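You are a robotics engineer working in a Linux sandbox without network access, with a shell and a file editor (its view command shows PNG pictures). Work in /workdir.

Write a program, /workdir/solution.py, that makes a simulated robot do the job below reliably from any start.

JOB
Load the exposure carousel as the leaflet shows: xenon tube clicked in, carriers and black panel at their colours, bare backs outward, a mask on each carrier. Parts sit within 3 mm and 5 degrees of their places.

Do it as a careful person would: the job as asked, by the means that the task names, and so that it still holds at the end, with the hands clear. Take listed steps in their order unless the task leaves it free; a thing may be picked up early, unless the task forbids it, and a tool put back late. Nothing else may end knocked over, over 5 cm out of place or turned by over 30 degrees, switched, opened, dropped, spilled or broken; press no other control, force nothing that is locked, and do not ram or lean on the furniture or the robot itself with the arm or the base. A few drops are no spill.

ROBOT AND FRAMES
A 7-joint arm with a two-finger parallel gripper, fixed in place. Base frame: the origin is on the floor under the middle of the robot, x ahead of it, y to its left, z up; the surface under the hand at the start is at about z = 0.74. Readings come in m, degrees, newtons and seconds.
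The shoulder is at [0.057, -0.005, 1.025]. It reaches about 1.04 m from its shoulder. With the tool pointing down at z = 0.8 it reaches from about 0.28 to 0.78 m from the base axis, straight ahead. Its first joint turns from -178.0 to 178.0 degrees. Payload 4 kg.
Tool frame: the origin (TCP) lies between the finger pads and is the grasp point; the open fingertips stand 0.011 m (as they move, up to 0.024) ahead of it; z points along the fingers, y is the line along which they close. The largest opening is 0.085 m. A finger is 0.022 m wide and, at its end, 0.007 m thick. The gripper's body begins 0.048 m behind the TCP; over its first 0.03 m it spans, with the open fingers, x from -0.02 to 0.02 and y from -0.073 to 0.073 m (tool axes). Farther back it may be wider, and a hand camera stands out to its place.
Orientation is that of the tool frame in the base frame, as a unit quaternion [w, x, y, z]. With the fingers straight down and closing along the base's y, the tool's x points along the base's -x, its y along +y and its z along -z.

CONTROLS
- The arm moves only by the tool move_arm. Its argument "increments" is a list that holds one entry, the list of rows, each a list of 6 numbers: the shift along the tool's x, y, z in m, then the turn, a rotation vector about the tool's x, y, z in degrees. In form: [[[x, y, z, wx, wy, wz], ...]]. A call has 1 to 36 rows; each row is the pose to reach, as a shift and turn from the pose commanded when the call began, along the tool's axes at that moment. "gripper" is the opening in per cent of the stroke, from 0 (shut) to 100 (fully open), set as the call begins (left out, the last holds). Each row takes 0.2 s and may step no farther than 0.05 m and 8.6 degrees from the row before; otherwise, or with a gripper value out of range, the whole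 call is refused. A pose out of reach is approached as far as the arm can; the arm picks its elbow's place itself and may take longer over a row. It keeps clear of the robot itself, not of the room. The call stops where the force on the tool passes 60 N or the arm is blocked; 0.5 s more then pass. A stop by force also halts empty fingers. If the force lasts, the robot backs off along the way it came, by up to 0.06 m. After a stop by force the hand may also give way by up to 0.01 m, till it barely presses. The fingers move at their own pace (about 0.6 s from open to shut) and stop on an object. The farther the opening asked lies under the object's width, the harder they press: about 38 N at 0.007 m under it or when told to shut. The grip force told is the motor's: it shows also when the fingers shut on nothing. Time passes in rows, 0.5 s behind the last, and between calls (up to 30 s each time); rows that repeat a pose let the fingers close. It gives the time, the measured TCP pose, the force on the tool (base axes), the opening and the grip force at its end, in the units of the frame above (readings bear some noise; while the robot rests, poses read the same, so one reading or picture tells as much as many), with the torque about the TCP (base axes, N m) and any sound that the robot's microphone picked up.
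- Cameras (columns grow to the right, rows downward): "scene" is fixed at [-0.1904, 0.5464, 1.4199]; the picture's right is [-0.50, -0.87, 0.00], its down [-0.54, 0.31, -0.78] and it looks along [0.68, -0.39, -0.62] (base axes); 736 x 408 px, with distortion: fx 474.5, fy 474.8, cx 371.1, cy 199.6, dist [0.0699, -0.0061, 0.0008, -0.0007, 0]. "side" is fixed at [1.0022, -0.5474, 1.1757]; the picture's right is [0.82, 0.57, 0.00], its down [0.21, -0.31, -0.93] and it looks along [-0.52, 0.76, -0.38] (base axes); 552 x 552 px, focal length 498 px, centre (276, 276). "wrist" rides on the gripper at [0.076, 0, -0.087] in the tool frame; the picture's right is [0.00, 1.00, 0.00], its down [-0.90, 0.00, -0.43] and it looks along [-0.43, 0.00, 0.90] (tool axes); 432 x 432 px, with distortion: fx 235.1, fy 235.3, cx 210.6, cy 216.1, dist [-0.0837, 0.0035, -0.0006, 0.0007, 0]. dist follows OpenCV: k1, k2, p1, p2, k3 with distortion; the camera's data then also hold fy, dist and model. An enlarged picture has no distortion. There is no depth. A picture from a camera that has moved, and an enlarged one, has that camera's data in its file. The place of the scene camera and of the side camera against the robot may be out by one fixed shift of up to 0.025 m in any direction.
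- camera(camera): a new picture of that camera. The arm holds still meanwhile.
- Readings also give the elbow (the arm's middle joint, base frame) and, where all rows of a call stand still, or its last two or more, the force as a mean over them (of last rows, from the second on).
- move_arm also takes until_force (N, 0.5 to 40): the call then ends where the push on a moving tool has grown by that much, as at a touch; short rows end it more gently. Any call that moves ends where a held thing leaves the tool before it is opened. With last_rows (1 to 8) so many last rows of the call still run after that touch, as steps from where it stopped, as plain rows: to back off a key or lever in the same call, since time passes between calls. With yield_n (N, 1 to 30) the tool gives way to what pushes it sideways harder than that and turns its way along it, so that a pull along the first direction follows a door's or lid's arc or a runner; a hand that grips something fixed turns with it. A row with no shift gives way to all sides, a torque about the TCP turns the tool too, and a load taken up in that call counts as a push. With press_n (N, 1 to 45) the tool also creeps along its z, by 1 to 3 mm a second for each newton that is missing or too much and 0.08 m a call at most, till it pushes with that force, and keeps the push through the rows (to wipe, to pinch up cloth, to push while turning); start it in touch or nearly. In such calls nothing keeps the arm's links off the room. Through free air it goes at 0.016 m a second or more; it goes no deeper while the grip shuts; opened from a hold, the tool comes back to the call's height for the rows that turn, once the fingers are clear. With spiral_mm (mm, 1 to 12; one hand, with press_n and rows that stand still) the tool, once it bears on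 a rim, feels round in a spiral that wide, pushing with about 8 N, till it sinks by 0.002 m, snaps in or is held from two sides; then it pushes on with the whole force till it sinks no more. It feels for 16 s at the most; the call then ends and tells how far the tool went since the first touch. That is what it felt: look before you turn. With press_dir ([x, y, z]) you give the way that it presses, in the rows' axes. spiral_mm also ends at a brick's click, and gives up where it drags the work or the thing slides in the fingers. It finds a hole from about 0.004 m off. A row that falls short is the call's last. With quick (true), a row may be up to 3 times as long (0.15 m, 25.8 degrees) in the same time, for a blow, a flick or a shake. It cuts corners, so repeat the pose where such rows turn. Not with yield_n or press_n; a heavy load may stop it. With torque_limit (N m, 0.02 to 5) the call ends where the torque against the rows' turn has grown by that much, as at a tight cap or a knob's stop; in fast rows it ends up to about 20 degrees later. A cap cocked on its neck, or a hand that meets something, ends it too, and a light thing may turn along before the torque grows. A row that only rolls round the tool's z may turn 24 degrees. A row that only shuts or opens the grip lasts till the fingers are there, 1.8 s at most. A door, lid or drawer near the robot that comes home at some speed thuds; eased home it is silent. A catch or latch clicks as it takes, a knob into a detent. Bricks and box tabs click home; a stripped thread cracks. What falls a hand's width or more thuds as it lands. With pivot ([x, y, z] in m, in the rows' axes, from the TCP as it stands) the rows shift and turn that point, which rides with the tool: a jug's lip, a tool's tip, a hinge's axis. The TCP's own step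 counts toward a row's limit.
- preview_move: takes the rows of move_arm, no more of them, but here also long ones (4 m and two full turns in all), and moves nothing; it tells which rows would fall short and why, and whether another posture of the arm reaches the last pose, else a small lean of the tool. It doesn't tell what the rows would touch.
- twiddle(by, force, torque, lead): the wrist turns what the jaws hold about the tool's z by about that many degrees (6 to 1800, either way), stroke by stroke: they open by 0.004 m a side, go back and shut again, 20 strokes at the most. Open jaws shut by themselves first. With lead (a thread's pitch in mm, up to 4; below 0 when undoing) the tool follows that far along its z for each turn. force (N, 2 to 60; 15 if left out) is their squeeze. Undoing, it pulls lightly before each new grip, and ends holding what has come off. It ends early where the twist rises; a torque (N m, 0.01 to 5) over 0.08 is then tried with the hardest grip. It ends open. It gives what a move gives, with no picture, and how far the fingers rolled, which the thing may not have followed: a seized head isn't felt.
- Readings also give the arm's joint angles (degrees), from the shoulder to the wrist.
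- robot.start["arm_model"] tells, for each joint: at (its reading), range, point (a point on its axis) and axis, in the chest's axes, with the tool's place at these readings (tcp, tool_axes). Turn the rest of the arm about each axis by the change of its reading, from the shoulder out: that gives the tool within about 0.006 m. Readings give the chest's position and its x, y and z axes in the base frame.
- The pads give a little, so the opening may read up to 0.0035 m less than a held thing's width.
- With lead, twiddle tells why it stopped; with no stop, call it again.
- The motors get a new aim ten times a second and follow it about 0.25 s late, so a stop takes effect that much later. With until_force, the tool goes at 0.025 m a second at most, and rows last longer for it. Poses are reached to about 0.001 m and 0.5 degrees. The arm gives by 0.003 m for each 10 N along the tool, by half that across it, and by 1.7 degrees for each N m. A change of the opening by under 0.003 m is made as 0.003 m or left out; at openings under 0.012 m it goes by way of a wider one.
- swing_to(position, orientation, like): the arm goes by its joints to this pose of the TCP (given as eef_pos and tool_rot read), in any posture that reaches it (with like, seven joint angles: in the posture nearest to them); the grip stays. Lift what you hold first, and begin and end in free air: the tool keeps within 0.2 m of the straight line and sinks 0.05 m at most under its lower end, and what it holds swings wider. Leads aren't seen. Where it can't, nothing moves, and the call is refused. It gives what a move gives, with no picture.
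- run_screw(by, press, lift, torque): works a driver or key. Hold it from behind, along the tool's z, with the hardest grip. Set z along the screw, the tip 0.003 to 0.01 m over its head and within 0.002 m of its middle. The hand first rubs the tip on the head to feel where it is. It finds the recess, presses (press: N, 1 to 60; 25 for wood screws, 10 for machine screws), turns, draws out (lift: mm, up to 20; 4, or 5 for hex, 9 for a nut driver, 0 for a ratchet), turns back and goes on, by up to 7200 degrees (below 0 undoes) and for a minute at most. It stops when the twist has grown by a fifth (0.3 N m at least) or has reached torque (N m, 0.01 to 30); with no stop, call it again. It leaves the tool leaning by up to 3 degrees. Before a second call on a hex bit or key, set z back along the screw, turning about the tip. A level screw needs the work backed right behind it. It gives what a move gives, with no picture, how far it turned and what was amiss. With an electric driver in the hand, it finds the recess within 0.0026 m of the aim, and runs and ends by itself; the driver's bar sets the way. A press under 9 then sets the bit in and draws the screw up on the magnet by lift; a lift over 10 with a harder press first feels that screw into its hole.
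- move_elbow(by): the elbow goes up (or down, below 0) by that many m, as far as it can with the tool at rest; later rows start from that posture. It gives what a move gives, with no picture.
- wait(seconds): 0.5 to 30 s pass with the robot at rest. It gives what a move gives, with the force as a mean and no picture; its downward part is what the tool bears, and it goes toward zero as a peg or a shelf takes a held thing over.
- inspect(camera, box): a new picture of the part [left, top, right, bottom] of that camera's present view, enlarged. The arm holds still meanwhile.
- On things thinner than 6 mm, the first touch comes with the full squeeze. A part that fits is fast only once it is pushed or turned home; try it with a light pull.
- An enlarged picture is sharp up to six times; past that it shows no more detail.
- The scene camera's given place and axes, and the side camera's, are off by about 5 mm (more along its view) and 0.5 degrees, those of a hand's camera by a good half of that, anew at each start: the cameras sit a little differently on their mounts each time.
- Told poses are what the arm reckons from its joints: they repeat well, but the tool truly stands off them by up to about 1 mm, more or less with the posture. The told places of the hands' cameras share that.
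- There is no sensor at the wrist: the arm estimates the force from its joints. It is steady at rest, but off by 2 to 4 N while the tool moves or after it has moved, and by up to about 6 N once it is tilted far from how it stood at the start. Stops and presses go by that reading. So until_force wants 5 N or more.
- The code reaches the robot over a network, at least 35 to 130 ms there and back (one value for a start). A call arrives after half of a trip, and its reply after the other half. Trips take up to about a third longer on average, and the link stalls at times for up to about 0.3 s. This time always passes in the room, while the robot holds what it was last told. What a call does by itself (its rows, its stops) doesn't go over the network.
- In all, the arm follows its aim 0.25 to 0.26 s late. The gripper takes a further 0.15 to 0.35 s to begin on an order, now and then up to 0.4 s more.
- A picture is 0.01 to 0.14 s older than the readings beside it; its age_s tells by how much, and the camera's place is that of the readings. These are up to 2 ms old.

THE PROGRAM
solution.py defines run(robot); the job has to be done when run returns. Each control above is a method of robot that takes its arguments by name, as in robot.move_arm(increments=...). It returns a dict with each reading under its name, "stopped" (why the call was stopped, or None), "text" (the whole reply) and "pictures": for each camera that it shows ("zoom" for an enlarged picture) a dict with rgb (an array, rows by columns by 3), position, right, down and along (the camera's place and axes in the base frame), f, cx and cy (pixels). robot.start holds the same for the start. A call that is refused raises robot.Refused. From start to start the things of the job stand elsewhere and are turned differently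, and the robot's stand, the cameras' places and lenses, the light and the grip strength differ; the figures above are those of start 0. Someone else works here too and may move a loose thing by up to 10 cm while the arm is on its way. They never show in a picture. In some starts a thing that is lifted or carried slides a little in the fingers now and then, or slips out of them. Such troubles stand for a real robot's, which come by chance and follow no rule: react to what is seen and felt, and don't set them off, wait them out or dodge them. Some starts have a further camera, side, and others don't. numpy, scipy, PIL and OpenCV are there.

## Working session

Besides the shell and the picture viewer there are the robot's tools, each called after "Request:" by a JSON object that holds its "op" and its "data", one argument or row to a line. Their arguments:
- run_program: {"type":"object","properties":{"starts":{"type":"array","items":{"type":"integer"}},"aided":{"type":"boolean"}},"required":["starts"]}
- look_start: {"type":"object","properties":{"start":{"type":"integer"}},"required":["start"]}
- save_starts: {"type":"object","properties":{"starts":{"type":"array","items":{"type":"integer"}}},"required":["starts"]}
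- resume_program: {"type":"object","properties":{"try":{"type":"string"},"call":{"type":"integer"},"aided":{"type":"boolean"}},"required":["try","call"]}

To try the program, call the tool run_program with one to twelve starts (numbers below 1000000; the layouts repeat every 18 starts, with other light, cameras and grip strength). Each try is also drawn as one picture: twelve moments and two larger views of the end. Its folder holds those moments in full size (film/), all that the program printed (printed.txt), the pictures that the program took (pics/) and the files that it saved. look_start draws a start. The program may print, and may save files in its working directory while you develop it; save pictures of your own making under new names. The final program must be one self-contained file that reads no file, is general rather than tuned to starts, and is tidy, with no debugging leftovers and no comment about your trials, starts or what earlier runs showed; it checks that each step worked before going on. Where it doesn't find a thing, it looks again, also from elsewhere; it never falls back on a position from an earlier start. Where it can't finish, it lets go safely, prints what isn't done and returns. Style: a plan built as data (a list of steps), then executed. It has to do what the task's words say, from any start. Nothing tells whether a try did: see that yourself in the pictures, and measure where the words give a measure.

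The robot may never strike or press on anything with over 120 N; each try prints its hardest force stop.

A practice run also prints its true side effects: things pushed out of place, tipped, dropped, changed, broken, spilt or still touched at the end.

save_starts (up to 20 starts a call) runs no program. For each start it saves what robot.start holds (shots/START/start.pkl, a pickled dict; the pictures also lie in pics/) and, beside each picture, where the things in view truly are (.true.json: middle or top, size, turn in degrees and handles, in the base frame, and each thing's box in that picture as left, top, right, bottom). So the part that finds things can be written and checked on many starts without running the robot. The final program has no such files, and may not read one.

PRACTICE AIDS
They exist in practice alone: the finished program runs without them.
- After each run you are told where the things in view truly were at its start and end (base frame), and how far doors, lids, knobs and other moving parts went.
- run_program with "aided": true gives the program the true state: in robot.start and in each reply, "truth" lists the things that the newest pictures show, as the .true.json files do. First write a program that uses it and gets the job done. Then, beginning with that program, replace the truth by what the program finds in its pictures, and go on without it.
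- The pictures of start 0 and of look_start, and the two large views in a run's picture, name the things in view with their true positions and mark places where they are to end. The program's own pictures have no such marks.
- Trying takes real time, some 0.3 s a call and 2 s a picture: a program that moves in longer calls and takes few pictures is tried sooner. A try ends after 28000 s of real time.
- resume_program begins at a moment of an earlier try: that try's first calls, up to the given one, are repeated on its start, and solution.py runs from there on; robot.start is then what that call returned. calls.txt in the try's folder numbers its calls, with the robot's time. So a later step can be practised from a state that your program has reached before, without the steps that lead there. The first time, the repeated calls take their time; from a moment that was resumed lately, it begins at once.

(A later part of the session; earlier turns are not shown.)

```bash
cd /workdir; cat src/f_bench.py
```

```text
# ---------------------------------------------------------------- what is where, and how to move it

@dataclass(eq=False)
class Step:
    """One part goes to its seat."""
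    part: str
    slot: str = None            # the colour of its slot; None is the centre
    seat: float = 0.0           # the height of its foot over the plate at the end
    mouth: float = 0.0          # and where it enters its guide
    moves: int = 0
    failures: int = 0

    def __str__(self):
        return f"{self.part} to the {self.slot} slot" if self.slot else f"{self.part} to the centre"


@dataclass(eq=False)
class Place:
    """A pose in which a part may be put down."""
    frame: np.ndarray
    cost: float = 0.0
    mouth: float = 0.0          # how far above it the part enters a guide
    guide: tuple = None         # outline and pose of what to aim by, and how far from there to look for it
    final: bool = False


@dataclass(eq=False)
class Grip:
    part: Part
    flip: np.ndarray            # the end of the part that counts as its top
    hold: np.ndarray            # the tool's pose in the frame of the part
    pads: np.ndarray            # the frame of the pinch
    width: float
    opening: float
    cost: float


@dataclass(eq=False)
class Move:
    grip: Grip
    place: Place
    release: float              # how far above its place the part is let go
    cost: float


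@dataclass(eq=False)
class Drag:
    """Shut fingers, pressed on a lying part, draw it along."""
    part: Part
    tool: np.ndarray
    way: np.ndarray
    cost: float


RELEASE_GAP = 0.007
DETOUR = 22                     # the cost of putting a part down, or of dragging it, on the way
RISK = 200                      # the cost of a move in which the hand may well brush something


def crowding(gap):
    """The cost of a small gap between the hand and other things."""
    return np.inf if gap < -0.003 else np.interp(gap, (0.0008, 0.0025, 0.006), (16, 3.5, 0)) + RISK * (gap < 0.0008)


def price(move):
    return move.cost if move else np.inf


def within(corners, points):
    """Which points lie over the area that the corners span."""
    return Delaunay(np.array(corners)[:, :2]).find_simplex(points[..., :2]) >= 0


def headroom(things, body, places):
    """How high the TCP must be at each place for body (points about it) to clear the things, however it is turned."""
    spread = np.abs(on_plane(body))
    order = np.argsort(spread)
    under = np.minimum.accumulate(body[order[::-1], 2])[::-1]
    heights = np.full(len(places), CARRY_Z - under[0])
    for top in np.arange(things[:, 2].max(), CARRY_Z - BERTH, -0.004):
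        gaps = cKDTree(things[things[:, 2] > top - 0.004, :2]).query(places[:, :2], distance_upper_bound=0.3)[0]
        heights = np.maximum(heights, top + BERTH - np.interp(gaps - BERTH, spread[order], under, right=1.0))
    return heights


def rack_outline(eye):
    pocket = np.vstack([rectangle(SLOT_HALF[0] - inset, SLOT_HALF[1] - inset, SLOT_TOP, 6, 4) for inset in (0, 0.0025)])
    return np.vstack([carry_edges(shift(*place), pocket) for place in RACK_PLACES]
                     + [circle(radius, SOCKET_TOP, 24, RACK_TUBE) for radius in (0.010, SOCKET_RADIUS)])


class Bench:
    """The carousel, the rack and the parts, and the moves that the arm can make among them."""

    def __init__(self, arm):
        self.arm = arm
        self.parts = [Part(name) for name in ("tube", *COLOURS, "cylinder", "cover", *["mask"] * len(HUES))]
        self.carousel = self.rack = None
        self.labels = []
        self.stood = []         # where parts were found standing on the bare bench
        self.bumps = []         # poses on the way to which the hand met something

    def loose(self, name=None):
        return [part for part in self.parts if part.step is None and name in (None, part.name)]

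    def open_steps(self, plan):
        return [step for step in plan if all(part.step is not step for part in self.parts)]

    def due(self, plan):
        """The open steps that may be taken now: the first one, and the others with that kind of part."""
        steps = self.open_steps(plan)
        return [step for step in steps if KINDS[step.part] is KINDS[steps[0].part]]

    def ready(self, step):
        """Whether a step is open, and the carrier that a mask goes on is in place."""
        return bool(self.open_steps([step])) and not (step.part == "mask" and self.loose(step.slot))

    def lost(self, name):
        return [part for part in self.loose(name) if part.frame is None]

    def slot(self, colour):
        return self.carousel @ slot_frame(self.labels.index(colour))

    def pockets(self):
        return [self.rack @ shift(*place) for place in RACK_PLACES]

    def holders(self):
        return [*map(self.slot, COLOURS), *self.pockets()]

    def in_holder(self, part, holders):
        return part.frame is not None and part.frame[2, 2] > 0.98 and any(
            length(part.frame[:3, 3] - holder[:3, 3]) < 0.005 for holder in holders)

    def fallen(self, part):
        return part.frame is not None and not (part.upright() or self.in_holder(part, self.holders()))

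    def unsettled(self, but):
        """Whether some tall part is lost or has fallen, so that it may stand where it is not expected."""
        return any(part is not but and part.kind.height > 0.05 and (part.frame is None or self.fallen(part)) for part in self.parts)

    def shift_rack(self, rack):
        """Take the rack, with what stands in it, to be at that pose."""
        for part in self.parts:
            if self.in_holder(part, self.pockets() + [self.rack @ shift(*RACK_TUBE)]):
                part.frame = rack @ inverse(self.rack) @ part.frame
        self.rack = rack

    def blockers(self, *but):
        return [(part.frame, part.kind.box) for part in self.parts if part.frame is not None and part not in but]

    def on_fixture(self, points, margin=0.0):
        """Which points lie over the carousel or the rack."""
        return ((np.abs(on_plane(points - self.carousel[:3, 3])) < PLATE_RADIUS + margin)
                | (np.abs(carry(inverse(self.rack), points)[..., :2]) < np.array(RACK_HALF) + margin).all(axis=-1))

    def ground(self, front=-RACK_HALF[1]):
        """Points that span the area known to be bench, with the rack counted from that line backward."""
        rack = carry(self.rack, list(product((-RACK_HALF[0], RACK_HALF[0]), (front, RACK_HALF[1]), [0])))
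        return np.vstack([*self.stood, rack, carry(self.carousel, circle(PLATE_RADIUS, 0, 24)[:, :3])])

    def floor(self, points, margin):
        return TABLE_Z + PLATE * self.on_fixture(points, margin)

    def evidence(self, part, views):
        """What the views show of a lost part. Its label says little about it, and so do the mouths of the holders if it is dark."""
        evidence = Evidence(views, part.name, Terrain(self.floor, self.obstacles(part)))
        if part.name in COLOURS:
            label = shift(y=(LABEL_IN + LABEL_OUT) / 2 - SLOT_RADIUS)
            evidence.discount(carry(self.slot(part.name) @ label, lattice(LABEL_HALF, (LABEL_OUT - LABEL_IN) / 2, 0.01)))
        if part.name in ("black", "mask"):
            for holder in self.holders():
                evidence.discount(carry(holder, box_shell(*SLOT_HALF, SLOT_TOP)))
        return evidence

    def set_flat(self, kind, frame):
        """The pose flat on the floor that is nearest to the given one."""
        pivot = carry(frame, kind.pivot)
        axis = max(np.vstack([frame[:3, :3].T, -frame[:3, :3].T]), key=lambda axis: axis[2])
        hinge = unit(np.cross(axis, UP)) * np.radians(angle_between(axis, UP))
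        flat = shift(*pivot) @ twist(np.r_[0, 0, 0, hinge]) @ shift(*-pivot) @ frame
        shell = carry(flat, kind.shell)
        return shift(z=(self.floor(shell, -0.004) - shell[:, 2]).max()) @ flat

    def could_be(self, part, frame):
        """Whether a pose is neither that of another such part nor inside of something."""
        middle = carry(frame, part.kind.height / 2 * UP)
        others = [other for other in self.parts if other.name == part.name and other.frame is not None]
        threaded = [other for other in self.parts if part.kind is MASK and other.kind is CARRIER and other.frame is not None
                    and length(carry(inverse(other.frame), middle)[:2]) < 0.004]
        with self.supposing(dict.fromkeys(threaded)):
            things = self.obstacles(part)
        things = things[np.abs(on_plane(things - middle)) < 0.07]
        local = carry(inverse(frame), np.vstack([things - depth * UP for depth in np.arange(0, 0.008, 0.002)]))
        inside = (np.abs(local - part.kind.box[0].mean(axis=0)) < np.diff(part.kind.box[0], axis=0) / 2 - 0.003).all(axis=1)
        if part.kind.round:
            inside &= np.abs(np.abs(on_plane(local)) / part.kind.half[0] - 0.68) < 0.1
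        return inside.sum() < 12 and all(length(other.middle() - middle) > 0.012 for other in others)

    def beat(self, first):
        """Spots from which to search the bench, the nearest to the first one first."""
        spots = lattice(0.66, 0.66, 0.23) + first
        ground = np.vstack([self.ground() + 0.13 * heading(angle) for angle in range(0, 360, 45)])
        spots = spots[within(ground, spots) & (np.abs(on_plane(spots - self.arm.shoulder)) < 0.85)]
        return [first, *sorted(spots, key=lambda spot: length(spot - first))]

    def obstacles(self, but=None):
        disc = lattice(PLATE_RADIUS, PLATE_RADIUS, 0.007)
        holder, socket = box_shell(*SLOT_HALF, SLOT_TOP), round_shell(SOCKET_RADIUS, SOCKET_TOP)
        points = [carry(self.carousel, disc[np.linalg.norm(disc, axis=1) < PLATE_RADIUS]),
                  carry(self.carousel, round_shell(PLATE_RADIUS, 0)), carry(self.rack, lattice(*RACK_HALF, 0.007)),
                  carry(self.carousel, socket), carry(self.rack @ shift(*RACK_TUBE), socket)]
        points += [carry(frame, holder) for frame in self.holders()]
        return np.vstack(points + [part.shell() for part in self.parts if part is not but and part.frame is not None])

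    def seats(self, step):
        kind = KINDS[step.part]
        base = self.slot(step.slot) if step.slot else self.carousel
        guide = (carousel_outline, self.carousel, ways(0.003, 0.003))
        if kind is MASK:
            guide = (top_outline, next(part.frame for part in self.parts if part.name == step.slot), ways(0.003, 0.003, yaw=2))
        yaws = range(0, 360, 15) if kind.round else (0, 180) if kind is MASK else (0,)
        return [Place(base @ standing((0, 0, step.seat), yaw), 0, step.mouth - step.seat, guide, True) for yaw in yaws]

    def free_places(self, part, rest, spin=30):
        """Places on the bare bench for a part that lies as rest has it, the roomiest first."""
        shell = carry(rest, part.kind.shell)
        rest, half = shift(*-shell.mean(axis=0)[:2], -shell[:, 2].min()) @ rest, np.ptp(shell[:, :2], axis=0) / 2
        things = cKDTree(self.obstacles(part)[:, :2])
        spots = lattice(0.45, 0.45, 0.015) + [*self.carousel[:2, 3], TABLE_Z]
        spots = spots[within(self.ground(), spots) & (things.query(spots[:, :2])[0] > half.min() + 0.01)]
        places = []
        for yaw in range(0, 360, spin):
            room = things.query((spots[:, None] + carry(turn("z", yaw), lattice(*half, 0.012)))[..., :2])[0].min(axis=1)
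            roomy = distinct([standing(spot, yaw) @ rest for spot in spots], room, (0, 0, 0), 0.035)
            places += [Place(frame, DETOUR + 150 * max(0.0, 0.04 - room)) for room, frame in roomy[:10] if room > 0.011]
        return sorted(places, key=lambda place: place.cost)

    def stands(self, part):
        """Places where a part can wait upright for a better grip."""
        guide = (rack_outline, self.rack, ways(0.008, 0.008, yaw=2))
        if part.kind is TUBE:
            return [Place(self.rack @ standing((*RACK_TUBE, 0), yaw), DETOUR, SOCKET_TOP, guide) for yaw in range(0, 360, 15)]
        if part.kind is CARRIER:
            return [Place(pocket @ turn("z", yaw), DETOUR, SLOT_TOP, guide)
                    for pocket in self.pockets() for yaw in (0, 180) if self.has_room(part, pocket, 0.004)]
        return self.free_places(part, np.eye(4))

    def niches(self, part, step):
        """Poses in its guides, at any depth, in which a lost part may have come to rest."""
        places = [place for place in self.seats(step) + self.stands(part) if place.guide]
        places = places[::24 if part.kind.round else 1]
        return [shift(z=height) @ place.frame for place in places for height in np.arange(0, place.mouth - 0.005, 0.012)]

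    def beds(self, part):
        """Places where a fallen part can be laid, on any of its sides, so that a slanted hand can stand it up."""
        kind, things, places = part.kind, self.obstacles(part), []
        for pads, width, _ in list(kind.pinches(True))[::3 if kind.round else 1]:
            for place in self.free_places(part, turn("y", -90) @ inverse(pads), 15):
                tool = place.frame @ grip_frame(pads, width, -45)
                place.cost += self.arm.strain(shift(z=0.04) @ tool)
                if np.isfinite(place.cost) and clearance(tool, width + RELEASE_GAP, things) > 0.002:
                    places.append(place)
        return places

    def has_room(self, part, frame, margin):
        """Whether nothing is in the way of a carrier that is to stand in a holder."""
        local = carry(inverse(frame), self.obstacles(part))
        low, high = part.kind.box[0] + [(-margin, -margin, SLOT_TOP + 0.002), (margin, margin, margin)]
        return not ((local > low) & (local < high)).all(axis=1).any()

    def route(self, part, body, start, end):
        """The TCP's corners for carrying a part low and well over the bench, round tall things where it can, else over."""
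        ground = self.ground(front=-0.008)
        stops = np.array(list(product(np.arange(-0.539, 0.9, 0.022), np.arange(-0.66, 0.66, 0.022), [0.0])))
        stops = carry(self.rack, stops)[:, :2]
        stops = stops[np.abs(on_plane(stops - start[:2])) + np.abs(on_plane(stops - end[:2])) < length((end - start)[:2]) + 0.14]
        stops = np.vstack([start[:2], end[:2], stops[within([*ground, start, end], stops)]])
        low, cell = stops.min(axis=0), 0.004
        grid = np.stack(np.meshgrid(*[np.arange(a, b + 2 * cell, cell) for a, b in zip(low, stops.max(axis=0))], indexing="ij"), axis=-1)
        needed = headroom(self.obstacles(part), body, grid.reshape(-1, 2)).reshape(grid.shape[:2])
        outside = ~within(ground, grid)
        lengths, heights, astray = np.abs(on_plane(stops[:, None] - stops)), 0.0, 0.0
        for share in np.linspace(0, 1, 50):
            cells = tuple(np.rint((stops[:, None] + share * (stops - stops[:, None]) - low) / cell).astype(int).T)
            heights, astray = np.maximum(heights, needed[cells].T), astray + outside[cells].T / 50
        costs = np.where(lengths < 0.3, lengths * (1 + 60 * (heights - needed.min()) + 4 * astray) + 0.03, np.inf)
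        toward_end, path = dijkstra(costs, indices=1, return_predecessors=True)[1], [0]
        while path[-1] != 1:
            path.append(toward_end[path[-1]])
        levels = np.r_[start[2], heights[path[:-1], path[1:]], end[2]]
        levels = np.minimum(np.maximum.accumulate(levels), np.maximum.accumulate(levels[::-1])[::-1])
        levels[-2] = max(levels[-2:])
        return np.array([(*stops[stop], level) for i, level in enumerate(levels[1:-1]) for stop in path[i:i + 2]])

    def wariness(self, tool):
        """The cost of going again where the hand has met something."""
        return DETOUR * sum(length(bump[:3, 3] - tool[:3, 3]) < 0.015 and abs(bump[:3, 1] @ tool[:3, 1]) > 0.9 for bump in self.bumps)

    def grips(self, part):
        """The ways to take a part from where it is."""
        kind, things = part.kind, self.obstacles(part)
        things = things[np.abs(on_plane(things - part.middle())) < 0.3]
        for flip, (pads, width, cost), tilt in product(kind.flips, kind.pinches(part.upright()), np.arange(-180, 180, 7.5)):
            start, hold = part.frame @ flip, grip_frame(pads, width, tilt)
            tool = start @ hold
            if slant(tool) > 62 or clearance(hold, width + 0.008, kind.shell) < 0.003:
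                continue
            cost += slant(tool) / 20 + abs(tilt) / 20 + self.wariness(tool) + self.arm.strain(tool)
            cost += self.arm.strain(shift(z=0.04) @ tool) + self.arm.lifting(tool)
            if not np.isfinite(cost):
                continue
            bite = PAD * abs(tool[2, 2]) + 0.011 * abs(tool[2, 0])
            options = []
            for back, gap in product((0.0, bite - 0.005, bite - 0.0026), (0.016, RELEASE_GAP)):
                eased = shift(z=back) @ tool
                room = min(clearance(eased, width + gap, things), lowest(eased, width) - TABLE_Z)
                if abs(tool[2, 1]) > 0.05:
                    room = min(room, clearance(part.approach(eased, width, 0.018), width + gap, things))
                options.append((crowding(room) + 700 * back + (gap < 0.01), back, gap))
                if room > 0.006:
                    break
            extra, back, gap = min(options)
            if np.isfinite(extra):
                yield Grip(part, flip, inverse(start) @ shift(z=back) @ tool, pads, width, width + gap, cost + extra)

    def best_move(self, grips, places, best=None):
        """The cheapest pair of a grip and a place, unless the given move is cheaper."""
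        least = min((place.cost for place in places), default=np.inf)
        things = {part: self.obstacles(part) for part in {grip.part for grip in grips}}
        for grip, place in product(sorted(grips, key=lambda grip: grip.cost), places):
            if grip.cost + least >= price(best):
                break
            tool = place.frame @ grip.hold
            if slant(tool) > 62:
                continue
            cost = grip.cost + place.cost + slant(tool) / 20 + self.arm.strain(shift(z=place.mouth + 0.015) @ tool)
            if cost < price(best):
                cost += self.arm.lifting(tool) + 12 * self.out_of_sight(grip, place)
            slides = place.final and grip.part.kind is MASK
            for release in np.arange(0.024, 0.075, 0.006) if slides else (0.0,):
                if cost + 150 * release >= price(best):
                    break
                last = shift(z=release) @ tool
                room = min(clearance(last, grip.width + RELEASE_GAP, things[grip.part]), lowest(last, grip.width) - TABLE_Z)
                total = cost + 150 * release + crowding(room)
                if total < price(best):
                    best = Move(grip, place, release, total)
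        return best

    def out_of_sight(self, grip, place):
        """Whether other parts would hide the foot of the held part from the camera, over its guide."""
        held = shift(z=place.mouth + 0.025) @ place.frame
        eye, foot = carry(held @ grip.hold, CAMERA_AT), held[None, :3, 3]
        return bool(place.guide) and any(hidden_by(*blocker, eye, foot)[0] for blocker in self.blockers(grip.part))

    def drags(self, part):
        """Ways to draw a part that lies about flat into the open, the most promising first."""
        kind, things, shell = part.kind, self.obstacles(part), part.shell()
        if abs(part.frame[2, 2 if kind is COVER else 1]) < 0.85:
            return
        things = things[np.abs(on_plane(things - part.middle())) < 0.35]
        above = things[things[:, 2] > shell[:, 2].min() + 0.003]
        nearest, tallest = cKDTree(above[:, :2]), cKDTree(np.vstack([things[things[:, 2] > CARRY_Z, :2], [0, 0]]))
        outline = carry(part.frame, kind.shell * (0.8, 1, 0.97) + 0.015 * kind.height * UP)
        borne, ends = within(outline, above), []
        axis = bearing(part.frame[:3, 2])
        for angle in range(0, 360, 180 if kind in (TUBE, CYLINDER) else 10):
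            for reach in np.arange(0.01, 0.115, 0.01):
                way = reach * heading(axis + angle)
                under = within(outline + way, above)
                if (under & ~borne).any() or not within(self.ground(), part.middle() + way):
                    break
                spots = (shell + way)[:, :2]
                room = np.minimum(nearest.query(spots)[0], 0.025).mean() + np.minimum(tallest.query(spots)[0], 0.1).mean() / 2
                ends += [(room - reach / 20, shift(*way))] * int(reach > 0.015)
        touches = []
        for spot, yaw, tilt in product(np.linspace(0.012, kind.height - 0.012, 1 + int(kind.height / 0.025)),
                                       range(0, 360, 30), (0, 20, -20, 40, -40)):
            tool = shift(*carry(part.frame, spot * UP) + min(kind.half[1], kind.height / 2) * UP) @ pointing_down(yaw, tilt)
            tool = shift(z=0.011 * abs(tool[2, 0])) @ tool @ shift(z=-fingertip(0))
            cost = abs(tilt) / 10 + self.wariness(tool) + self.arm.strain(tool) + self.arm.lifting(tool)
            if np.isfinite(cost) and clearance(tool, 0, things) > 0.003:
                touches.append((cost, tool))
        for _, end in distinct([end for _, end in ends], np.array([room for room, _ in ends]), (0, 0, 0), 0.025):
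            def skew(tool):
                lead = on_plane(carry(tool, fingertip(0) * UP) - part.middle()) / on_plane(unit(end[:3, 3]))
                return 200 * abs(lead.imag) + 100 * max(0.0, 0.01 - lead.real)

            for cost, tool in sorted(((cost + skew(tool), tool) for cost, tool in touches), key=lambda touch: touch[0]):
                if all(clearance(row, 0, things) > 0.003 and np.isfinite(self.arm.strain(row)) for row in between(tool, end @ tool, 0.012)):
                    yield Drag(part, tool, end[:3, 3], DETOUR + cost)
                    break

    @contextmanager
    def supposing(self, frames):
        """Let some parts be elsewhere for a while."""
        before = {part: part.frame for part in frames}
        for part in frames:
            part.frame = frames[part]
        yield
        for part in frames:
            part.frame = before[part]

    def cheapest(self, parts, step, halts):
        """The first move of the cheapest way to carry one of the parts to the step's seat, with the cost of the whole way, or None.

        halts make the places where a part may be put down on the way, those nearest to the end first.
        """
        grips = {part: list(self.grips(part)) for part in parts}
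        seats = [seat for seat in self.seats(step) if step.part not in COLOURS or self.has_room(parts[0], seat.frame, 0.001)]
        move = self.best_move(sum(grips.values(), []), seats)
        for level, part in product(range(len(halts)), parts):
            places = halts[level](part) if seats and grips[part] and price(move) > DETOUR * (level + 1) else []
            for _ in range(8):
                first = self.best_move(grips[part], places, move)
                if first is move:
                    break
                places.remove(first.place)
                with self.supposing({part: first.place.frame}):
                    rest = price(self.cheapest([part], step, halts[:level]))
                if first.cost + rest < price(move):
                    move = replace(first, cost=first.cost + rest)
                    if rest < DETOUR * (level + 1):
                        break
        return move

    def easiest(self, parts, step):
        """The first move of the cheapest way to the step's seat, which may begin with a drag, or None."""
        halts = (self.stands, self.beds)
        move = self.cheapest(parts, step, halts)
        for part in parts if price(move) > 2 * DETOUR else []:
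            for drag in islice(self.drags(part), 6):
                if drag.cost + DETOUR < price(move):
                    with self.supposing({part: self.set_flat(part.kind, shift(*drag.way) @ part.frame)}):
                        cost = drag.cost + price(self.cheapest([part], step, halts))
                    move = replace(drag, cost=cost) if cost < price(move) else move
        return move

    def clearing(self, part, step):
        """A move that takes a loaded carrier back to the rack, if without a few of them a fallen part can be got at."""
        masked = [other.step.slot for other in self.parts if other.kind is MASK and other.step] + [step.slot]
        near = [other for other in self.parts if other.kind is CARRIER and other.step and other.name not in masked
                and length(other.middle() - part.middle()) < 0.16]
        near.sort(key=lambda other: length(other.middle() - part.middle()))
        for group in [*combinations(near[:4], 1), *combinations(near[:4], 2), *combinations(near[:4], 3)]:
            with self.supposing(dict.fromkeys(group)):
                helps = price(self.easiest([part], step)) < RISK
            move = self.best_move(list(self.grips(group[0])), self.stands(group[0])) if helps else None
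            if price(move) < RISK:
                return move
        return None

    def next_move(self, step):
        """The next move for a step. A part that has fallen onto a fixture goes before its fellows; a risky move comes last."""
        parts = [part for part in self.loose(step.part) if part.frame is not None]
        if not parts:
            raise Trouble(f"the {step.part} is not in sight")
        for group in [[part] for part in parts if self.on_fixture(part.middle(), 0.04) and len(parts) > 1] + [parts]:
            move = self.easiest(group, step)
            if price(move) >= RISK:
                move = self.clearing(group[0], step) or move
            if price(move) < RISK:
                return move
        if not (move and step.failures):
            raise Trouble(f"no grip gets at the {step.part}")
        return move
```

```bash
cd /workdir; sed -n 1,300p src/g_job.py
```

```text
# ---------------------------------------------------------------- the hand camera

class Camera:
    """Takes enlarged pictures of chosen points."""

    def __init__(self, robot, arm):
        self.robot, self.arm = robot, arm
        self.lens = robot.start["pictures"]["wrist"]
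        self.size = self.lens["rgb"].shape[0]
        self.mount = np.eye(4)

    def pixels(self, tool, points):
        """Where points show in the whole picture, and how far off they are."""
        local = (carry(inverse(tool), points) - CAMERA_AT) @ CAMERA_AXES.T
        flat = np.clip(local[:, :2] / np.maximum(local[:, 2:], 1e-3), -1.3, 1.3)
        bent = flat * (1 + self.lens["dist"][0] * np.sum(flat ** 2, axis=1, keepdims=True))
        return bent * self.lens["f"] + [self.lens["cx"], self.lens["cy"]], local[:, 2]

    def zoom(self, box):
        picture = self.robot.inspect(camera="wrist", box=[int(edge) for edge in box])["pictures"]["zoom"]
        return View(picture, self.mount, (self.arm.tool, hand_boxes(self.arm.opening)[:-2]))

    def look(self, points, margin):
        pixels, depths = self.pixels(self.arm.tool, points)
        half = np.ptp(pixels, axis=0).max() / 2 + margin / max(depths.min(), 0.05) * self.lens["f"]
        half = np.clip(half, self.size / 12, self.size / 2)
        middle = np.clip((pixels.min(axis=0) + pixels.max(axis=0)) / 2, half, self.size - half)
        return self.zoom(np.r_[middle - half, middle + half])

    def pose_at(self, eye, yaw, tilt):
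        """The tool's pose that brings the camera to eye, or as near to it as the arm safely can."""
        turned = pointing_down(yaw, tilt)
        return self.arm.raised(shift(*eye - turned[:3, :3] @ CAMERA_AT) @ turned, TRAVEL_Z)

    def look_from(self, eye, points, margin):
        """Bring the camera to eye, turned in the handiest way that shows the points, and look."""
        def cost(tool):
            pixels = self.pixels(tool, points)[0] / self.size
            blind = np.mean(((pixels < 0.04) | (pixels > (0.96, 0.62))).any(axis=1))
            return (20 * blind + 60 * length(carry(tool, CAMERA_AT) - eye) + min(self.arm.strain(tool), 50)
                    + angle_between(tool[:3, 0], self.arm.tool[:3, 0]) / 90 + slant(tool) / 30)

        tools = [min((self.pose_at(eye, yaw, tilt) for tilt in (0, 12, 24)), key=cost) for yaw in range(0, 360, 20)]
        for tool in sorted(tools, key=cost)[:6:2]:
            with suppress(Trouble):
                self.arm.travel(tool)
                break
        return self.look(points, margin)

    def look_round(self, points, margin, first, offset, height):
        """Four pictures of the points, from four sides."""
        spot = points.mean(axis=0)
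        azimuth = bearing(spot - self.arm.shoulder) + first
        return [self.look_from([*(spot + offset * heading(azimuth + side))[:2], TABLE_Z + height], points, margin)
                for side in (0, 90, 180, 270)]

    def overlook(self, azimuth, radius, height=0.5):
        """A wide picture from high above, that far out from the shoulder."""
        eye = [*(self.arm.shoulder + radius * heading(azimuth))[:2], TABLE_Z + height]
        self.arm.travel(self.pose_at(eye, azimuth, 25), TABLE_Z + 0.3)
        return self.zoom(np.array([0.17, 0.0, 0.83, 0.66]) * self.size)


# ---------------------------------------------------------------- the job

CALIBRATION = [  # the camera's yaw, height, setback and sidestep, and the tool's tilt
    (-120, 0.27, 0.02, 0.0, 0), (-120, 0.38, 0.10, 0.05, 0), (-40, 0.27, -0.03, 0.0, 25), (-40, 0.26, 0.09, -0.04, 0),
    (40, 0.38, 0.03, 0.0, 10), (40, 0.26, 0.08, 0.04, 0), (120, 0.27, 0.02, 0.0, 0), (120, 0.30, 0.10, -0.05, 0)]
SURVEYS = [  # azimuth from the carousel and distance from the shoulder
    [(42, 0.38), (30, 0.50), (18, 0.36), (5, 0.50), (-8, 0.36), (-20, 0.52), (-31, 0.36), (-43, 0.48)],
    [(-55, 0.40), (-36, 0.56), (-20, 0.30), (-10, 0.58), (8, 0.30), (22, 0.58), (34, 0.30), (52, 0.48)]]
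NUDGES = [[(0, 0)], [(0, 0), (0, 1.2), (0, -1.2)], [(1.5, 0), (-1.5, 0), (0, 2.2), (0, -2.2), (2.8, 0), (-2.8, 0)]]
SEARCH_RADIUS = 0.18
TRIES, GOES = 7, 3      # moves in one go at a step, and goes at it


class Job:
    def __init__(self, robot):
        self.robot, self.arm = robot, Arm(robot)
        self.camera, self.bench = Camera(robot, self.arm), Bench(self.arm)
        self.held = None        # the pose of the held part in the tool's frame
        self.dismissed = []     # names and places of things that a close look did not bear out

    # -------- getting to know the bench

    def find_carousel(self):
        scene = self.robot.start["pictures"]["scene"]
        aim = scene["position"] + scene["along"] * (TABLE_Z - scene["position"][2]) / scene["along"][2]
        for offset, radius in product((0, -22, 22, -44, 44, -66, 66), (0.42, 0.55)):
            view = self.camera.overlook(bearing(aim - self.arm.shoulder) + offset, radius)
            carousel = spot_carousel([view], TABLE_Z + PLATE)
            if carousel is not None and self.measure_carousel(carousel):
                return
        raise Trouble("the carousel is not in sight")

    def measure_carousel(self, carousel):
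        """Look at it from all round; that also shows how the camera sits on the hand."""
        centre, views = carousel[:3, 3], []
        for yaw, height, setback, sidestep, tilt in CALIBRATION:
            yaw += bearing(centre - self.arm.shoulder)
            eye = centre + height * UP + setback * heading(yaw) + sidestep * heading(yaw + 90)
            self.arm.travel(self.camera.pose_at(eye, yaw, tilt))
            self.robot.wait(seconds=0.5)
            views.append(self.camera.look(carry(carousel, round_shell(PLATE_RADIUS, 0)), 0.01))
        carousel, mount, agreed = calibrate(views, carousel)
        labels, mismatch = name_colours([colour_at(views, carry(carousel, label_points(i))) for i in range(7)])
        if agreed < 0.7 or mismatch > 0.6:
            return False
        self.bench.carousel, self.bench.labels, self.camera.mount = carousel, labels, mount
        return True

    def find_rack(self, views):
        """Find the rack by its coloured carriers; the black panel and the tube have the other places."""
        bench, level = self.bench, TABLE_Z + PLATE
        found = {name: seek_standing(Evidence(views, name), CARRIER, bench.carousel[:3, 3], 0.6, level)[:1] for name in HUES}
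        found = {name: best[0][1] for name, best in found.items() if best and best[0][0] > 0.5}
        bench.rack = fit_rack(list(found.values()))
        if bench.rack is None:
            return False
        pockets = bench.pockets()
        for name, frame in found.items():
            gaps = [length(pocket[:3, 3] - frame[:3, 3]) for pocket in pockets]
            if min(gaps) < 0.015:
                bench.loose(name)[0].frame = pockets.pop(int(np.argmin(gaps)))
        black = Evidence(views, "black").match(HEAD_STENCIL, np.array(pockets))
        bench.loose("black")[0].frame = pockets[black.argmax()]
        bench.loose("tube")[0].frame = bench.rack @ shift(*RACK_TUBE)
        return True

    def take_stock(self):
        """Look the bench over, if need be from other places too, for the rack and the parts that stand about."""
        bench, views = self.bench, []
        azimuth = bearing(bench.carousel[:3, 3] - self.arm.shoulder)
        for survey in SURVEYS:
            views += [self.camera.overlook(azimuth + offset, radius) for offset, radius in survey]
            if bench.rack is not None or self.find_rack(views):
                for name in ("cylinder", "cover", "mask"):
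                    self.find_standing(name, views)
            if all(part.frame is not None for part in bench.parts):
                return
        if bench.rack is None:
            raise Trouble("the rack is not in sight")

    def find_standing(self, name, views):
        bench, kind = self.bench, KINDS[name]
        for score, frame in seek_standing(Evidence(views, name), kind, bench.carousel[:3, 3], 0.55, TABLE_Z):
            middle = carry(frame, kind.height / 2 * UP)
            taken = any(length(middle - part.middle()) < 0.025 for part in bench.parts if part.frame is not None)
            if bench.lost(name) and score > (0.35 if kind is CYLINDER else 0.5) and not (taken or bench.on_fixture(middle, 0.005)):
                bench.lost(name)[0].frame = frame
                bench.stood.append(middle)

    def candidates(self, part, views, seeds):
        """Scores and poses for a lost part, best first. Lying flat counts for a pose, and having led nowhere against it."""
        bench, kind, evidence = self.bench, part.kind, self.bench.evidence(part, views)
        found = [(score, kind.rolled_level(frame)) for score, frame in refine(evidence, kind, seeds)]
        flat = np.array([bench.set_flat(kind, frame) for _, frame in found])
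        flat, scores = climb(lambda frames: evidence.fits(kind, frames, 0.001), flat, kind.pivot, SLIDE / 4)
        ranked = []
        for score, frame in [*found, *zip(scores + 0.03, flat)]:
            middle = carry(frame, kind.height / 2 * UP)
            letdowns = sum(name == part.name and length(place - middle) < 0.02 for name, place in self.dismissed)
            if bench.could_be(part, frame):
                ranked.append((score - 0.04 * letdowns, frame))
        return sorted(ranked, key=lambda candidate: -candidate[0])

    def take_note(self, views):
        """Follow the rack, which may have slid, and the carriers in holders, which may have been tipped."""
        bench = self.bench
        if sum(view.shows(carry(bench.rack, lattice(*RACK_HALF, 0.03))).mean() for view in views) > 1:
            rack, support = fit_edges(views, rack_outline, bench.rack, ways(0.014, 0.014, yaw=5))
            if support > 0.2 and max(length(carry(rack, (x, 0, 0)) - carry(bench.rack, (x, 0, 0))) for x in (-0.1, 0.1)) > 0.0035:
                bench.shift_rack(rack)
        for part in bench.parts:
            if part.kind is CARRIER and bench.in_holder(part, bench.holders()):
                part.frame = tipped(views, part)
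                part.step = part.step if part.upright() else None

    def look_over(self, spot):
        views = self.camera.look_round(circle(SEARCH_RADIUS, TABLE_Z + 0.02, 12, spot)[:, :3], 0.0, 45, 0.10, 0.34)
        self.take_note(views)
        return views

    def search(self, part, step):
        """Look for a lost part: first round where it was last, then farther and farther off."""
        bench, kind, best = self.bench, part.kind, (part.kind.sure - 0.07, None)
        for spot in bench.beat(part.last if part.last is not None else bench.carousel[:3, 3] - PLATE * UP):
            views = self.look_over(spot)
            seeds = seek_fallen(bench.evidence(part, views), kind, spot, SEARCH_RADIUS)
            found = self.candidates(part, views, seeds + bench.niches(part, step))
            leads = distinct([frame for _, frame in found], np.array([score for score, _ in found]), kind.height / 2 * UP, 0.05)
            for _, lead in [lead for lead in leads[:3] if lead[0] > kind.sure - 0.16]:
                close = self.camera.look_round(carry(lead, kind.shell), 0.025, 0, 0.13, 0.28)
                seeds = [frame for _, frame in found if length(frame[:3, 3] - lead[:3, 3]) < 0.07] * 3
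                seeds += seek_fallen(bench.evidence(part, close), kind, carry(lead, kind.pivot), 0.05)
                best = max([best] + self.candidates(part, close + views[::2], seeds)[:1], key=lambda candidate: candidate[0])
                if best[0] > kind.sure:
                    break
            if best[0] > kind.sure:
                break
        part.frame = best[1]

    # -------- taking a part

    def examine(self, grip):
        """Measure the part from close by, with the hand already turned for the grip."""
        arm, part, kind = self.arm, grip.part, grip.part.kind
        level, views = inverse(part.frame) @ shift(*part.middle()), []
        if part.upright():
            outline, search = kind.outline, ways(0.009, 0.009, yaw=23 if kind is COVER else 0 if kind.round else 10)
        else:
            outline, search = kind.contour, ways(0.005, 0.005, yaw=4, about=level)
        roomy = clearance(part.approach(part.frame @ grip.hold, grip.width, 0.018), STROKE, self.bench.obstacles(part)) > 0.005
        arm.open(STROKE if roomy else grip.opening)
        for over in (True, False):
            tool, shell = part.approach(part.frame @ grip.hold, grip.width, 0.018), part.shell()
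            if over:
                tool = shift(*0.7 * (part.middle() - carry(tool, CAMERA_AT))[:2]) @ tool
            arm.travel(arm.raised(tool, TRAVEL_Z + overhang(tool, arm.opening) if over else 0))
            views.append(self.camera.look(shell[shell[:, 2] > shell[:, 2].max() - 0.04], 0.015 if over else 0.008))
            frame, support = fit_edges(views, outline, part.frame, search, ways(z=0.0005, about=level))
            if support > 0.3:
                part.frame = frame
        if min(support, fit_edges(views[1:], outline, part.frame, ways(0.002, 0.002, about=level))[1]) <= 0.3:
            raise Astray("it is not where it was seen")

    def pick(self, grip):
        arm, part, tool = self.arm, grip.part, grip.part.frame @ grip.hold
        above = part.approach(tool, grip.width, 0.004)
        arm.open(grip.opening)
        arm.descend([above])
        arm.settle(above)
        if not arm.line(tool, 0.005, until_force=8) and arm.tool[2, 3] > tool[2, 3] + 0.003:
            arm.line(above)
            raise Trouble("something is in the way of the fingers")
        arm.settle(tool)
        if not arm.close_on(grip.width):
            arm.open(grip.opening)
            arm.line(above)
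            raise Astray("the fingers did not close on it")
        self.held, arm.sounds = inverse(grip.hold), ""

    def drag(self, drag):
        arm = self.arm
        arm.open(0)
        arm.travel(shift(z=0.012) @ drag.tool)
        arm.line(shift(z=-0.005) @ drag.tool, 0.003, until_force=6)
        if arm.tool[2, 3] > drag.tool[2, 3] + 0.005:
            raise Trouble("something is in the way of the fingers")
        arm.line(shift(*drag.way) @ arm.aim, 0.006, press_n=10, press_dir=(-arm.aim[2, :3]).tolist())
        drag.part.lose(drag.part.middle() + drag.way)
        arm.rise(TRAVEL_Z)

    # -------- setting it down

    def bring(self, part, tool):
        """Carry the held part to a pose of the tool, no higher than the things on the way call for."""
        arm, tool = self.arm, self.arm.raised(tool, 0)
        turned = arm.turning(tool)[0]
        body = np.vstack([hand_points(arm.opening), carry(self.held, part.kind.shell)])
        body = np.vstack([body @ turned(share).T for share in np.linspace(0, 1, 7)])
        corners = self.bench.route(part, body, arm.aim[:3, 3], tool[:3, 3])
        arm.rise(corners[0, 2])
        corners[0] = arm.aim[:3, 3]
        if not self.bench.unsettled(part) and arm.thread(corners, tool):
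            arm.descend([tool])
        else:
            arm.travel(tool, self.bench.obstacles(part)[:, 2].max() + 2 * BERTH - body[:, 2].min())

    def measure_hold(self, grip, views):
        """Find how the part sits in the fingers, taking it to have slid no more than the views call for."""
        kind, fits = grip.part.kind, []
        pads, quarter = grip.pads, (kind.height - kind.holds[0] + PAD) / 4
        for doubt, drop, x, z, pitch in ((0.0, 0, 0.0015, 0, 0), (0.06, 0, 0.0015, 0.01, 0), (0.08, 3 * quarter, 0.0015, quarter, 0),
                                         (0.12, 0, 0.006, 0.01, 5), (0.14, 3 * quarter, 0.006, quarter, 5),
                                         (0.16, 0, 0.005, 0.005, 12)):
            frame, support = fit_edges(views, kind.outline, self.arm.tool @ self.held @ shift(z=-drop),
                                       ways(x=x, z=z, pitch=pitch, about=pads),
                                       ways(y=0.001, z=0.0005 * (not z), roll=0.5, pitch=0.5 * (not pitch), yaw=1, about=pads))
            fits.append((support - doubt, frame))
        support, frame = max(fits, key=lambda fit: fit[0])
        if support > 0.35:
            self.held = inverse(self.arm.tool) @ frame
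            grip.hold = inverse(self.held)

    def take_aim(self, move):
        """Look at the held part and at its guide. Returns the pose to go for."""
        arm, place, part, kind = self.arm, move.place, move.grip.part, move.grip.part.kind
        shell = carry(arm.tool @ self.held, kind.shell)
        mouth = carry(shift(z=place.mouth) @ place.frame, kind.shell[kind.shell[:, 2] < 0.001])
        views = [self.camera.look(shell, 0.008),
                 self.camera.look(np.vstack([shell[shell[:, 2] < shell[:, 2].min() + 0.005], mouth]), 0.012)]
        for view in views:
            view.blockers += self.bench.blockers(part, *[other for other in self.bench.parts if place.guide and other.frame is place.guide[1]])
        self.measure_hold(move.grip, views)
        if place.guide is None:
            return place.frame
        outline, base, search = place.guide
        for view in views:
```

```bash
cd /workdir; sed -n 300,540p src/g_job.py; cat src/z_dev.py; cat build.sh
```

```text
        for view in views:
            view.blockers.append((arm.tool @ self.held, kind.box))
        seen, support = fit_edges(views[1:] if place.final else views, outline, base, search)
        return seen @ inverse(base) @ place.frame if support > 0.35 else place.frame

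    def lower(self, goal, height, step, force=7):
        """Lower the held part to that height over goal, or until it touches. Returns the height it got to."""
        arm = self.arm
        arm.line(shift(z=height + goal[2, 3] - (arm.aim @ self.held)[2, 3]) @ arm.aim, step, until_force=force)
        return (arm.tool @ self.held)[2, 3] - goal[2, 3]

    def enter(self, goal, move):
        """Try to get the part into its guide and down. If it does not go, draw it out again."""
        arm, mouth = self.arm, move.place.mouth
        entry = shift(z=mouth + 0.004) @ goal @ inverse(self.held)
        if arm.spare(entry) < -0.012:
            raise Trouble("held like that, it can not be brought to its place")
        if not (arm.line(shift(z=0.005) @ entry, 0.005, until_force=8) and arm.line(entry, 0.005, until_force=8)):
            arm.line(shift(z=0.005) @ arm.aim)
            return False
        arm.settle(entry, self.held[:3, 3])
        height = self.lower(goal, max(mouth - 0.016, -0.003), 0.002)
        for force in (7, 14):
            if move.release + 0.004 < height < mouth - 0.006:
                height = self.lower(goal, move.release or -0.003, 0.003, force)
        if height < move.release + 0.004:
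            return True
        arm.line(entry, 0.01)
        return False

    def set_in(self, move):
        """Carry the held part to its place and lower it, into its guide if there is one. Returns its pose."""
        arm, place, part = self.arm, move.place, move.grip.part
        watch = shift(z=place.mouth + 0.025) @ place.frame @ inverse(self.held)
        if part.kind is MASK and place.final:
            watch = shift(*-0.05 * heading(bearing(watch[:3, 0]))) @ watch
        self.bring(part, watch)
        for nudges in NUDGES:
            goal = self.take_aim(move)
            if not place.guide:
                arm.line(shift(z=0.025) @ goal @ inverse(self.held))
                self.lower(goal, -0.003, 0.003)
                return goal
            if any(self.enter(goal @ shift(x / 1000, y / 1000), move) for x, y in nudges):
                return goal
            arm.line(arm.raised(watch, 0))
        raise Trouble("it does not go into its guide")

    def put(self, move):
        """Bring the held part to its place and let go. A carrier that only leans there is set straight."""
        arm, part, goal = self.arm, move.grip.part, move.place.frame
        offset = inverse(goal) @ arm.tool @ self.held
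        if part.kind is CARRIER and length(offset[:3, 3]) < 0.005 and offset[1, 1] > 0.98:
            arm.line(shift(z=0.002) @ goal @ inverse(self.held), 0.003, until_force=15)
            self.lower(goal, -0.002, 0.002)
        else:
            goal = self.set_in(move)
        if part.kind is TUBE and move.place.final:
            self.click_in(goal)
        arm.open(move.grip.width + RELEASE_GAP)
        part.frame, self.held = goal, None
        arm.rise(TRAVEL_Z)

    def click_in(self, goal):
        """Push the tube home: first by the grip, then with shut fingers on its cap."""
        arm = self.arm

        def clicked():
            return "snap" in arm.sounds or "click" in arm.sounds

        for force in (14, 22):
            if not clicked():
                self.lower(goal, -0.012, 0.001, force)
        if clicked():
            return
        cap = goal[:3, 3] + TUBE.height * UP
        press = shift(*cap + (fingertip(0) + 0.005) * UP) @ pointing_down(bearing(arm.tool[:3, 0]))
        arm.open(2 * TUBE.half[0] + RELEASE_GAP)
        arm.rise(press[2, 3] + 0.01)
        arm.line(press)
        arm.open(0)
        arm.settle(press)
        arm.line(shift(z=-0.025) @ arm.aim, 0.001, until_force=32)
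        for force in (38, 45):
            if not clicked():
                arm.run_rows([arm.aim] * 6, press_n=force)
        arm.rise(press[2, 3] + 0.01)
        if not clicked():
            raise Trouble("the tube did not click")

    def look_at_seat(self, part, seat):
        """The pose of a part that should be in that seat; None if from two sides it is not seen there, the right way round."""
        def outline(eye):
            edges = kind.outline(eye)
            return edges[edges[:, 2] > 0.019]      # lower ones would be mistaken for those of the guide

        kind = part.kind
        outward = bearing(self.arm.tool[:3, 0] if kind.round else seat[:3, 3] - self.bench.carousel[:3, 3])
        search = ways(0.003, 0.001, roll=LEAN + 1) if kind is CARRIER else ways(0.003, 0.003, yaw=5 * (kind is COVER))
        starts = [seat @ turn("z", yaw) for yaw in (range(0, 45, 9) if kind is COVER else [0])]
        for sidestep in (0, 50):
            eye = seat[:3, 3] + 0.07 * heading(outward + sidestep)
            view = self.camera.look_from([*eye[:2], TABLE_Z + 0.28], carry(seat, kind.shell), 0.008)
            view.blockers += self.bench.blockers(part)
            frame, support = max((fit_edges([view], outline, start, search, ways(z=0.0005)) for start in starts), key=lambda fit: fit[1])
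            there = support > (0.47 if kind in (MASK, COVER) else 0.33) and length(frame[:3, 3] - seat[:3, 3]) < 0.0035
            if there and (kind is not CARRIER or right_way(view, part, frame)):
                return frame
        return None

    def confirm(self, part, seat, step):
        """Whether the part is in the step's seat. The step is then done, unless the part leans there."""
        frame = self.look_at_seat(part, seat)
        if frame is not None:
            part.frame, part.step = (seat, step) if angle_between(frame[:3, 2], UP) < 1.7 else (frame, None)
        return frame is not None

    # -------- the steps

    def let_go(self):
        """Open fingers that press on something, and take the hand up."""
        if self.arm.holding or self.arm.squeeze > 3:
            self.arm.open(self.arm.opening + RELEASE_GAP)
        self.held = None
        self.arm.rise(TRAVEL_Z)

    def put_back(self, grip):
        """Empty the hand: the held part goes to a stand, or else is lowered onto the bench until it touches."""
        arm, bench, part = self.arm, self.bench, grip.part
        with suppress(Trouble):
            move = bench.best_move([grip], bench.stands(part))
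            if move and move.cost - grip.cost < RISK:
                return self.put(move)
        with suppress(Trouble):
            for place in bench.free_places(part, pose((arm.tool @ self.held)[:3, :3]), 360)[:1] if arm.holding else []:
                self.set_in(Move(grip, place, 0.0, 0.0))
        part.lose(arm.tool[:3, 3])
        self.let_go()

    def transfer(self, move, step):
        part = move.grip.part
        part.frame, part.step = part.frame @ move.grip.flip, None
        self.examine(move.grip)
        self.pick(move.grip)
        self.put(move)
        if move.place.final and not self.confirm(part, move.place.frame, step):
            raise Astray("it is not at its seat")

    def make(self, move, step):
        """Make one move. After a mishap the hand is emptied, and the part counts as lost unless it was put down."""
        arm, dragged = self.arm, isinstance(move, Drag)
        part = move.part if dragged else move.grip.part
        try:
            self.drag(move) if dragged else self.transfer(move, step)
        except Trouble as trouble:
            print(f"The {part.name}: {trouble}; looking again.")
            if arm.holding:
                self.put_back(move.grip)
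                self.look_over(move.place.frame[:3, 3])
                return
            if isinstance(trouble, Astray):
                self.dismissed.append((part.name, part.middle()))
            elif self.held is None:
                self.bench.bumps.append(move.tool if dragged else part.frame @ move.grip.hold)
            part.lose(part.middle() if self.held is None else arm.tool[:3, 3])
            self.let_go()

    def recover(self, step):
        """Search for the step's lost parts, unless one has dropped into its seat; a tube there would still lack its click."""
        lost = self.bench.lost(step.part)
        if lost and (step.part == "tube" or not self.confirm(lost[-1], self.bench.seats(step)[0].frame, step)):
            for part in lost:
                self.search(part, step)

    def perform(self, step):
        """Bring one part to its seat; after a mishap, look again and go on from what is there."""
        while self.bench.ready(step):
            if step.moves >= TRIES * (step.failures + 1):
                raise Trouble(f"the {step.part} did not get to its seat")
            step.moves += 1
            self.recover(step)
            if self.bench.ready(step):
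                self.make(self.bench.next_move(step), step)

    def execute(self, plan):
        """Work through the open steps. One that fails gets another go, with a fresh look, after the others of its kind."""
        bench = self.bench
        while steps := bench.due(plan):
            step = min(steps, key=lambda step: step.failures)
            for part in bench.loose(step.part):
                if step.failures and bench.fallen(part):
                    part.lose(part.middle())
            try:
                self.perform(step)
            except Trouble:
                step.failures += 1
                if step.failures == GOES:
                    raise

    def review(self):
        """Check the carousel once more, and open the steps again that have come undone."""
        for part in sorted(self.bench.parts, key=lambda part: bearing(part.middle() - self.bench.carousel[:3, 3])):
            if part.kind in (COVER, CARRIER, MASK) and not self.confirm(part, part.frame, part.step):
                part.lose(part.middle())


def make_plan(bench):
    """The leaflet's steps; the slots are filled from the far side toward the rack, which keeps the way clear."""
    def nearness(colour):
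        return -length(bench.slot(colour)[:3, 3] - bench.rack[:3, 3])

    return [Step("tube", mouth=SOCKET_TOP),
            Step("cylinder", mouth=RING_TOP),
            Step("cover", seat=CYLINDER.height - COVER_PLUG, mouth=CYLINDER.height),
            *[Step(colour, colour, mouth=SLOT_TOP) for colour in sorted(COLOURS, key=nearness)],
            *[Step("mask", colour, seat=SLOT_TOP, mouth=CARRIER.height) for colour in HUES]]


def run(robot):
    job, plan = Job(robot), []
    try:
        job.find_carousel()
        job.take_stock()
        plan = make_plan(job.bench)
        job.execute(plan)
        job.review()
        job.execute(plan)
        print("The carousel is loaded.")
    except (Trouble, robot.Refused) as trouble:
        left = "; ".join(map(str, job.bench.open_steps(plan)))
        print(f"Stopped: {trouble}. Not done: {left or 'the loading'}.")
    job.arm.rise(TRAVEL_Z + 0.08)
#!/bin/bash
cd /workdir; cat src/[a-g]_*.py > solution.py
[ "$1" = final ] || cat z_dev.py "$@" >> solution.py
cd /tmp && python3 -c "import sys; sys.path.insert(0,'/workdir'); import solution"cat: src/z_dev.py: No such file or directory
```

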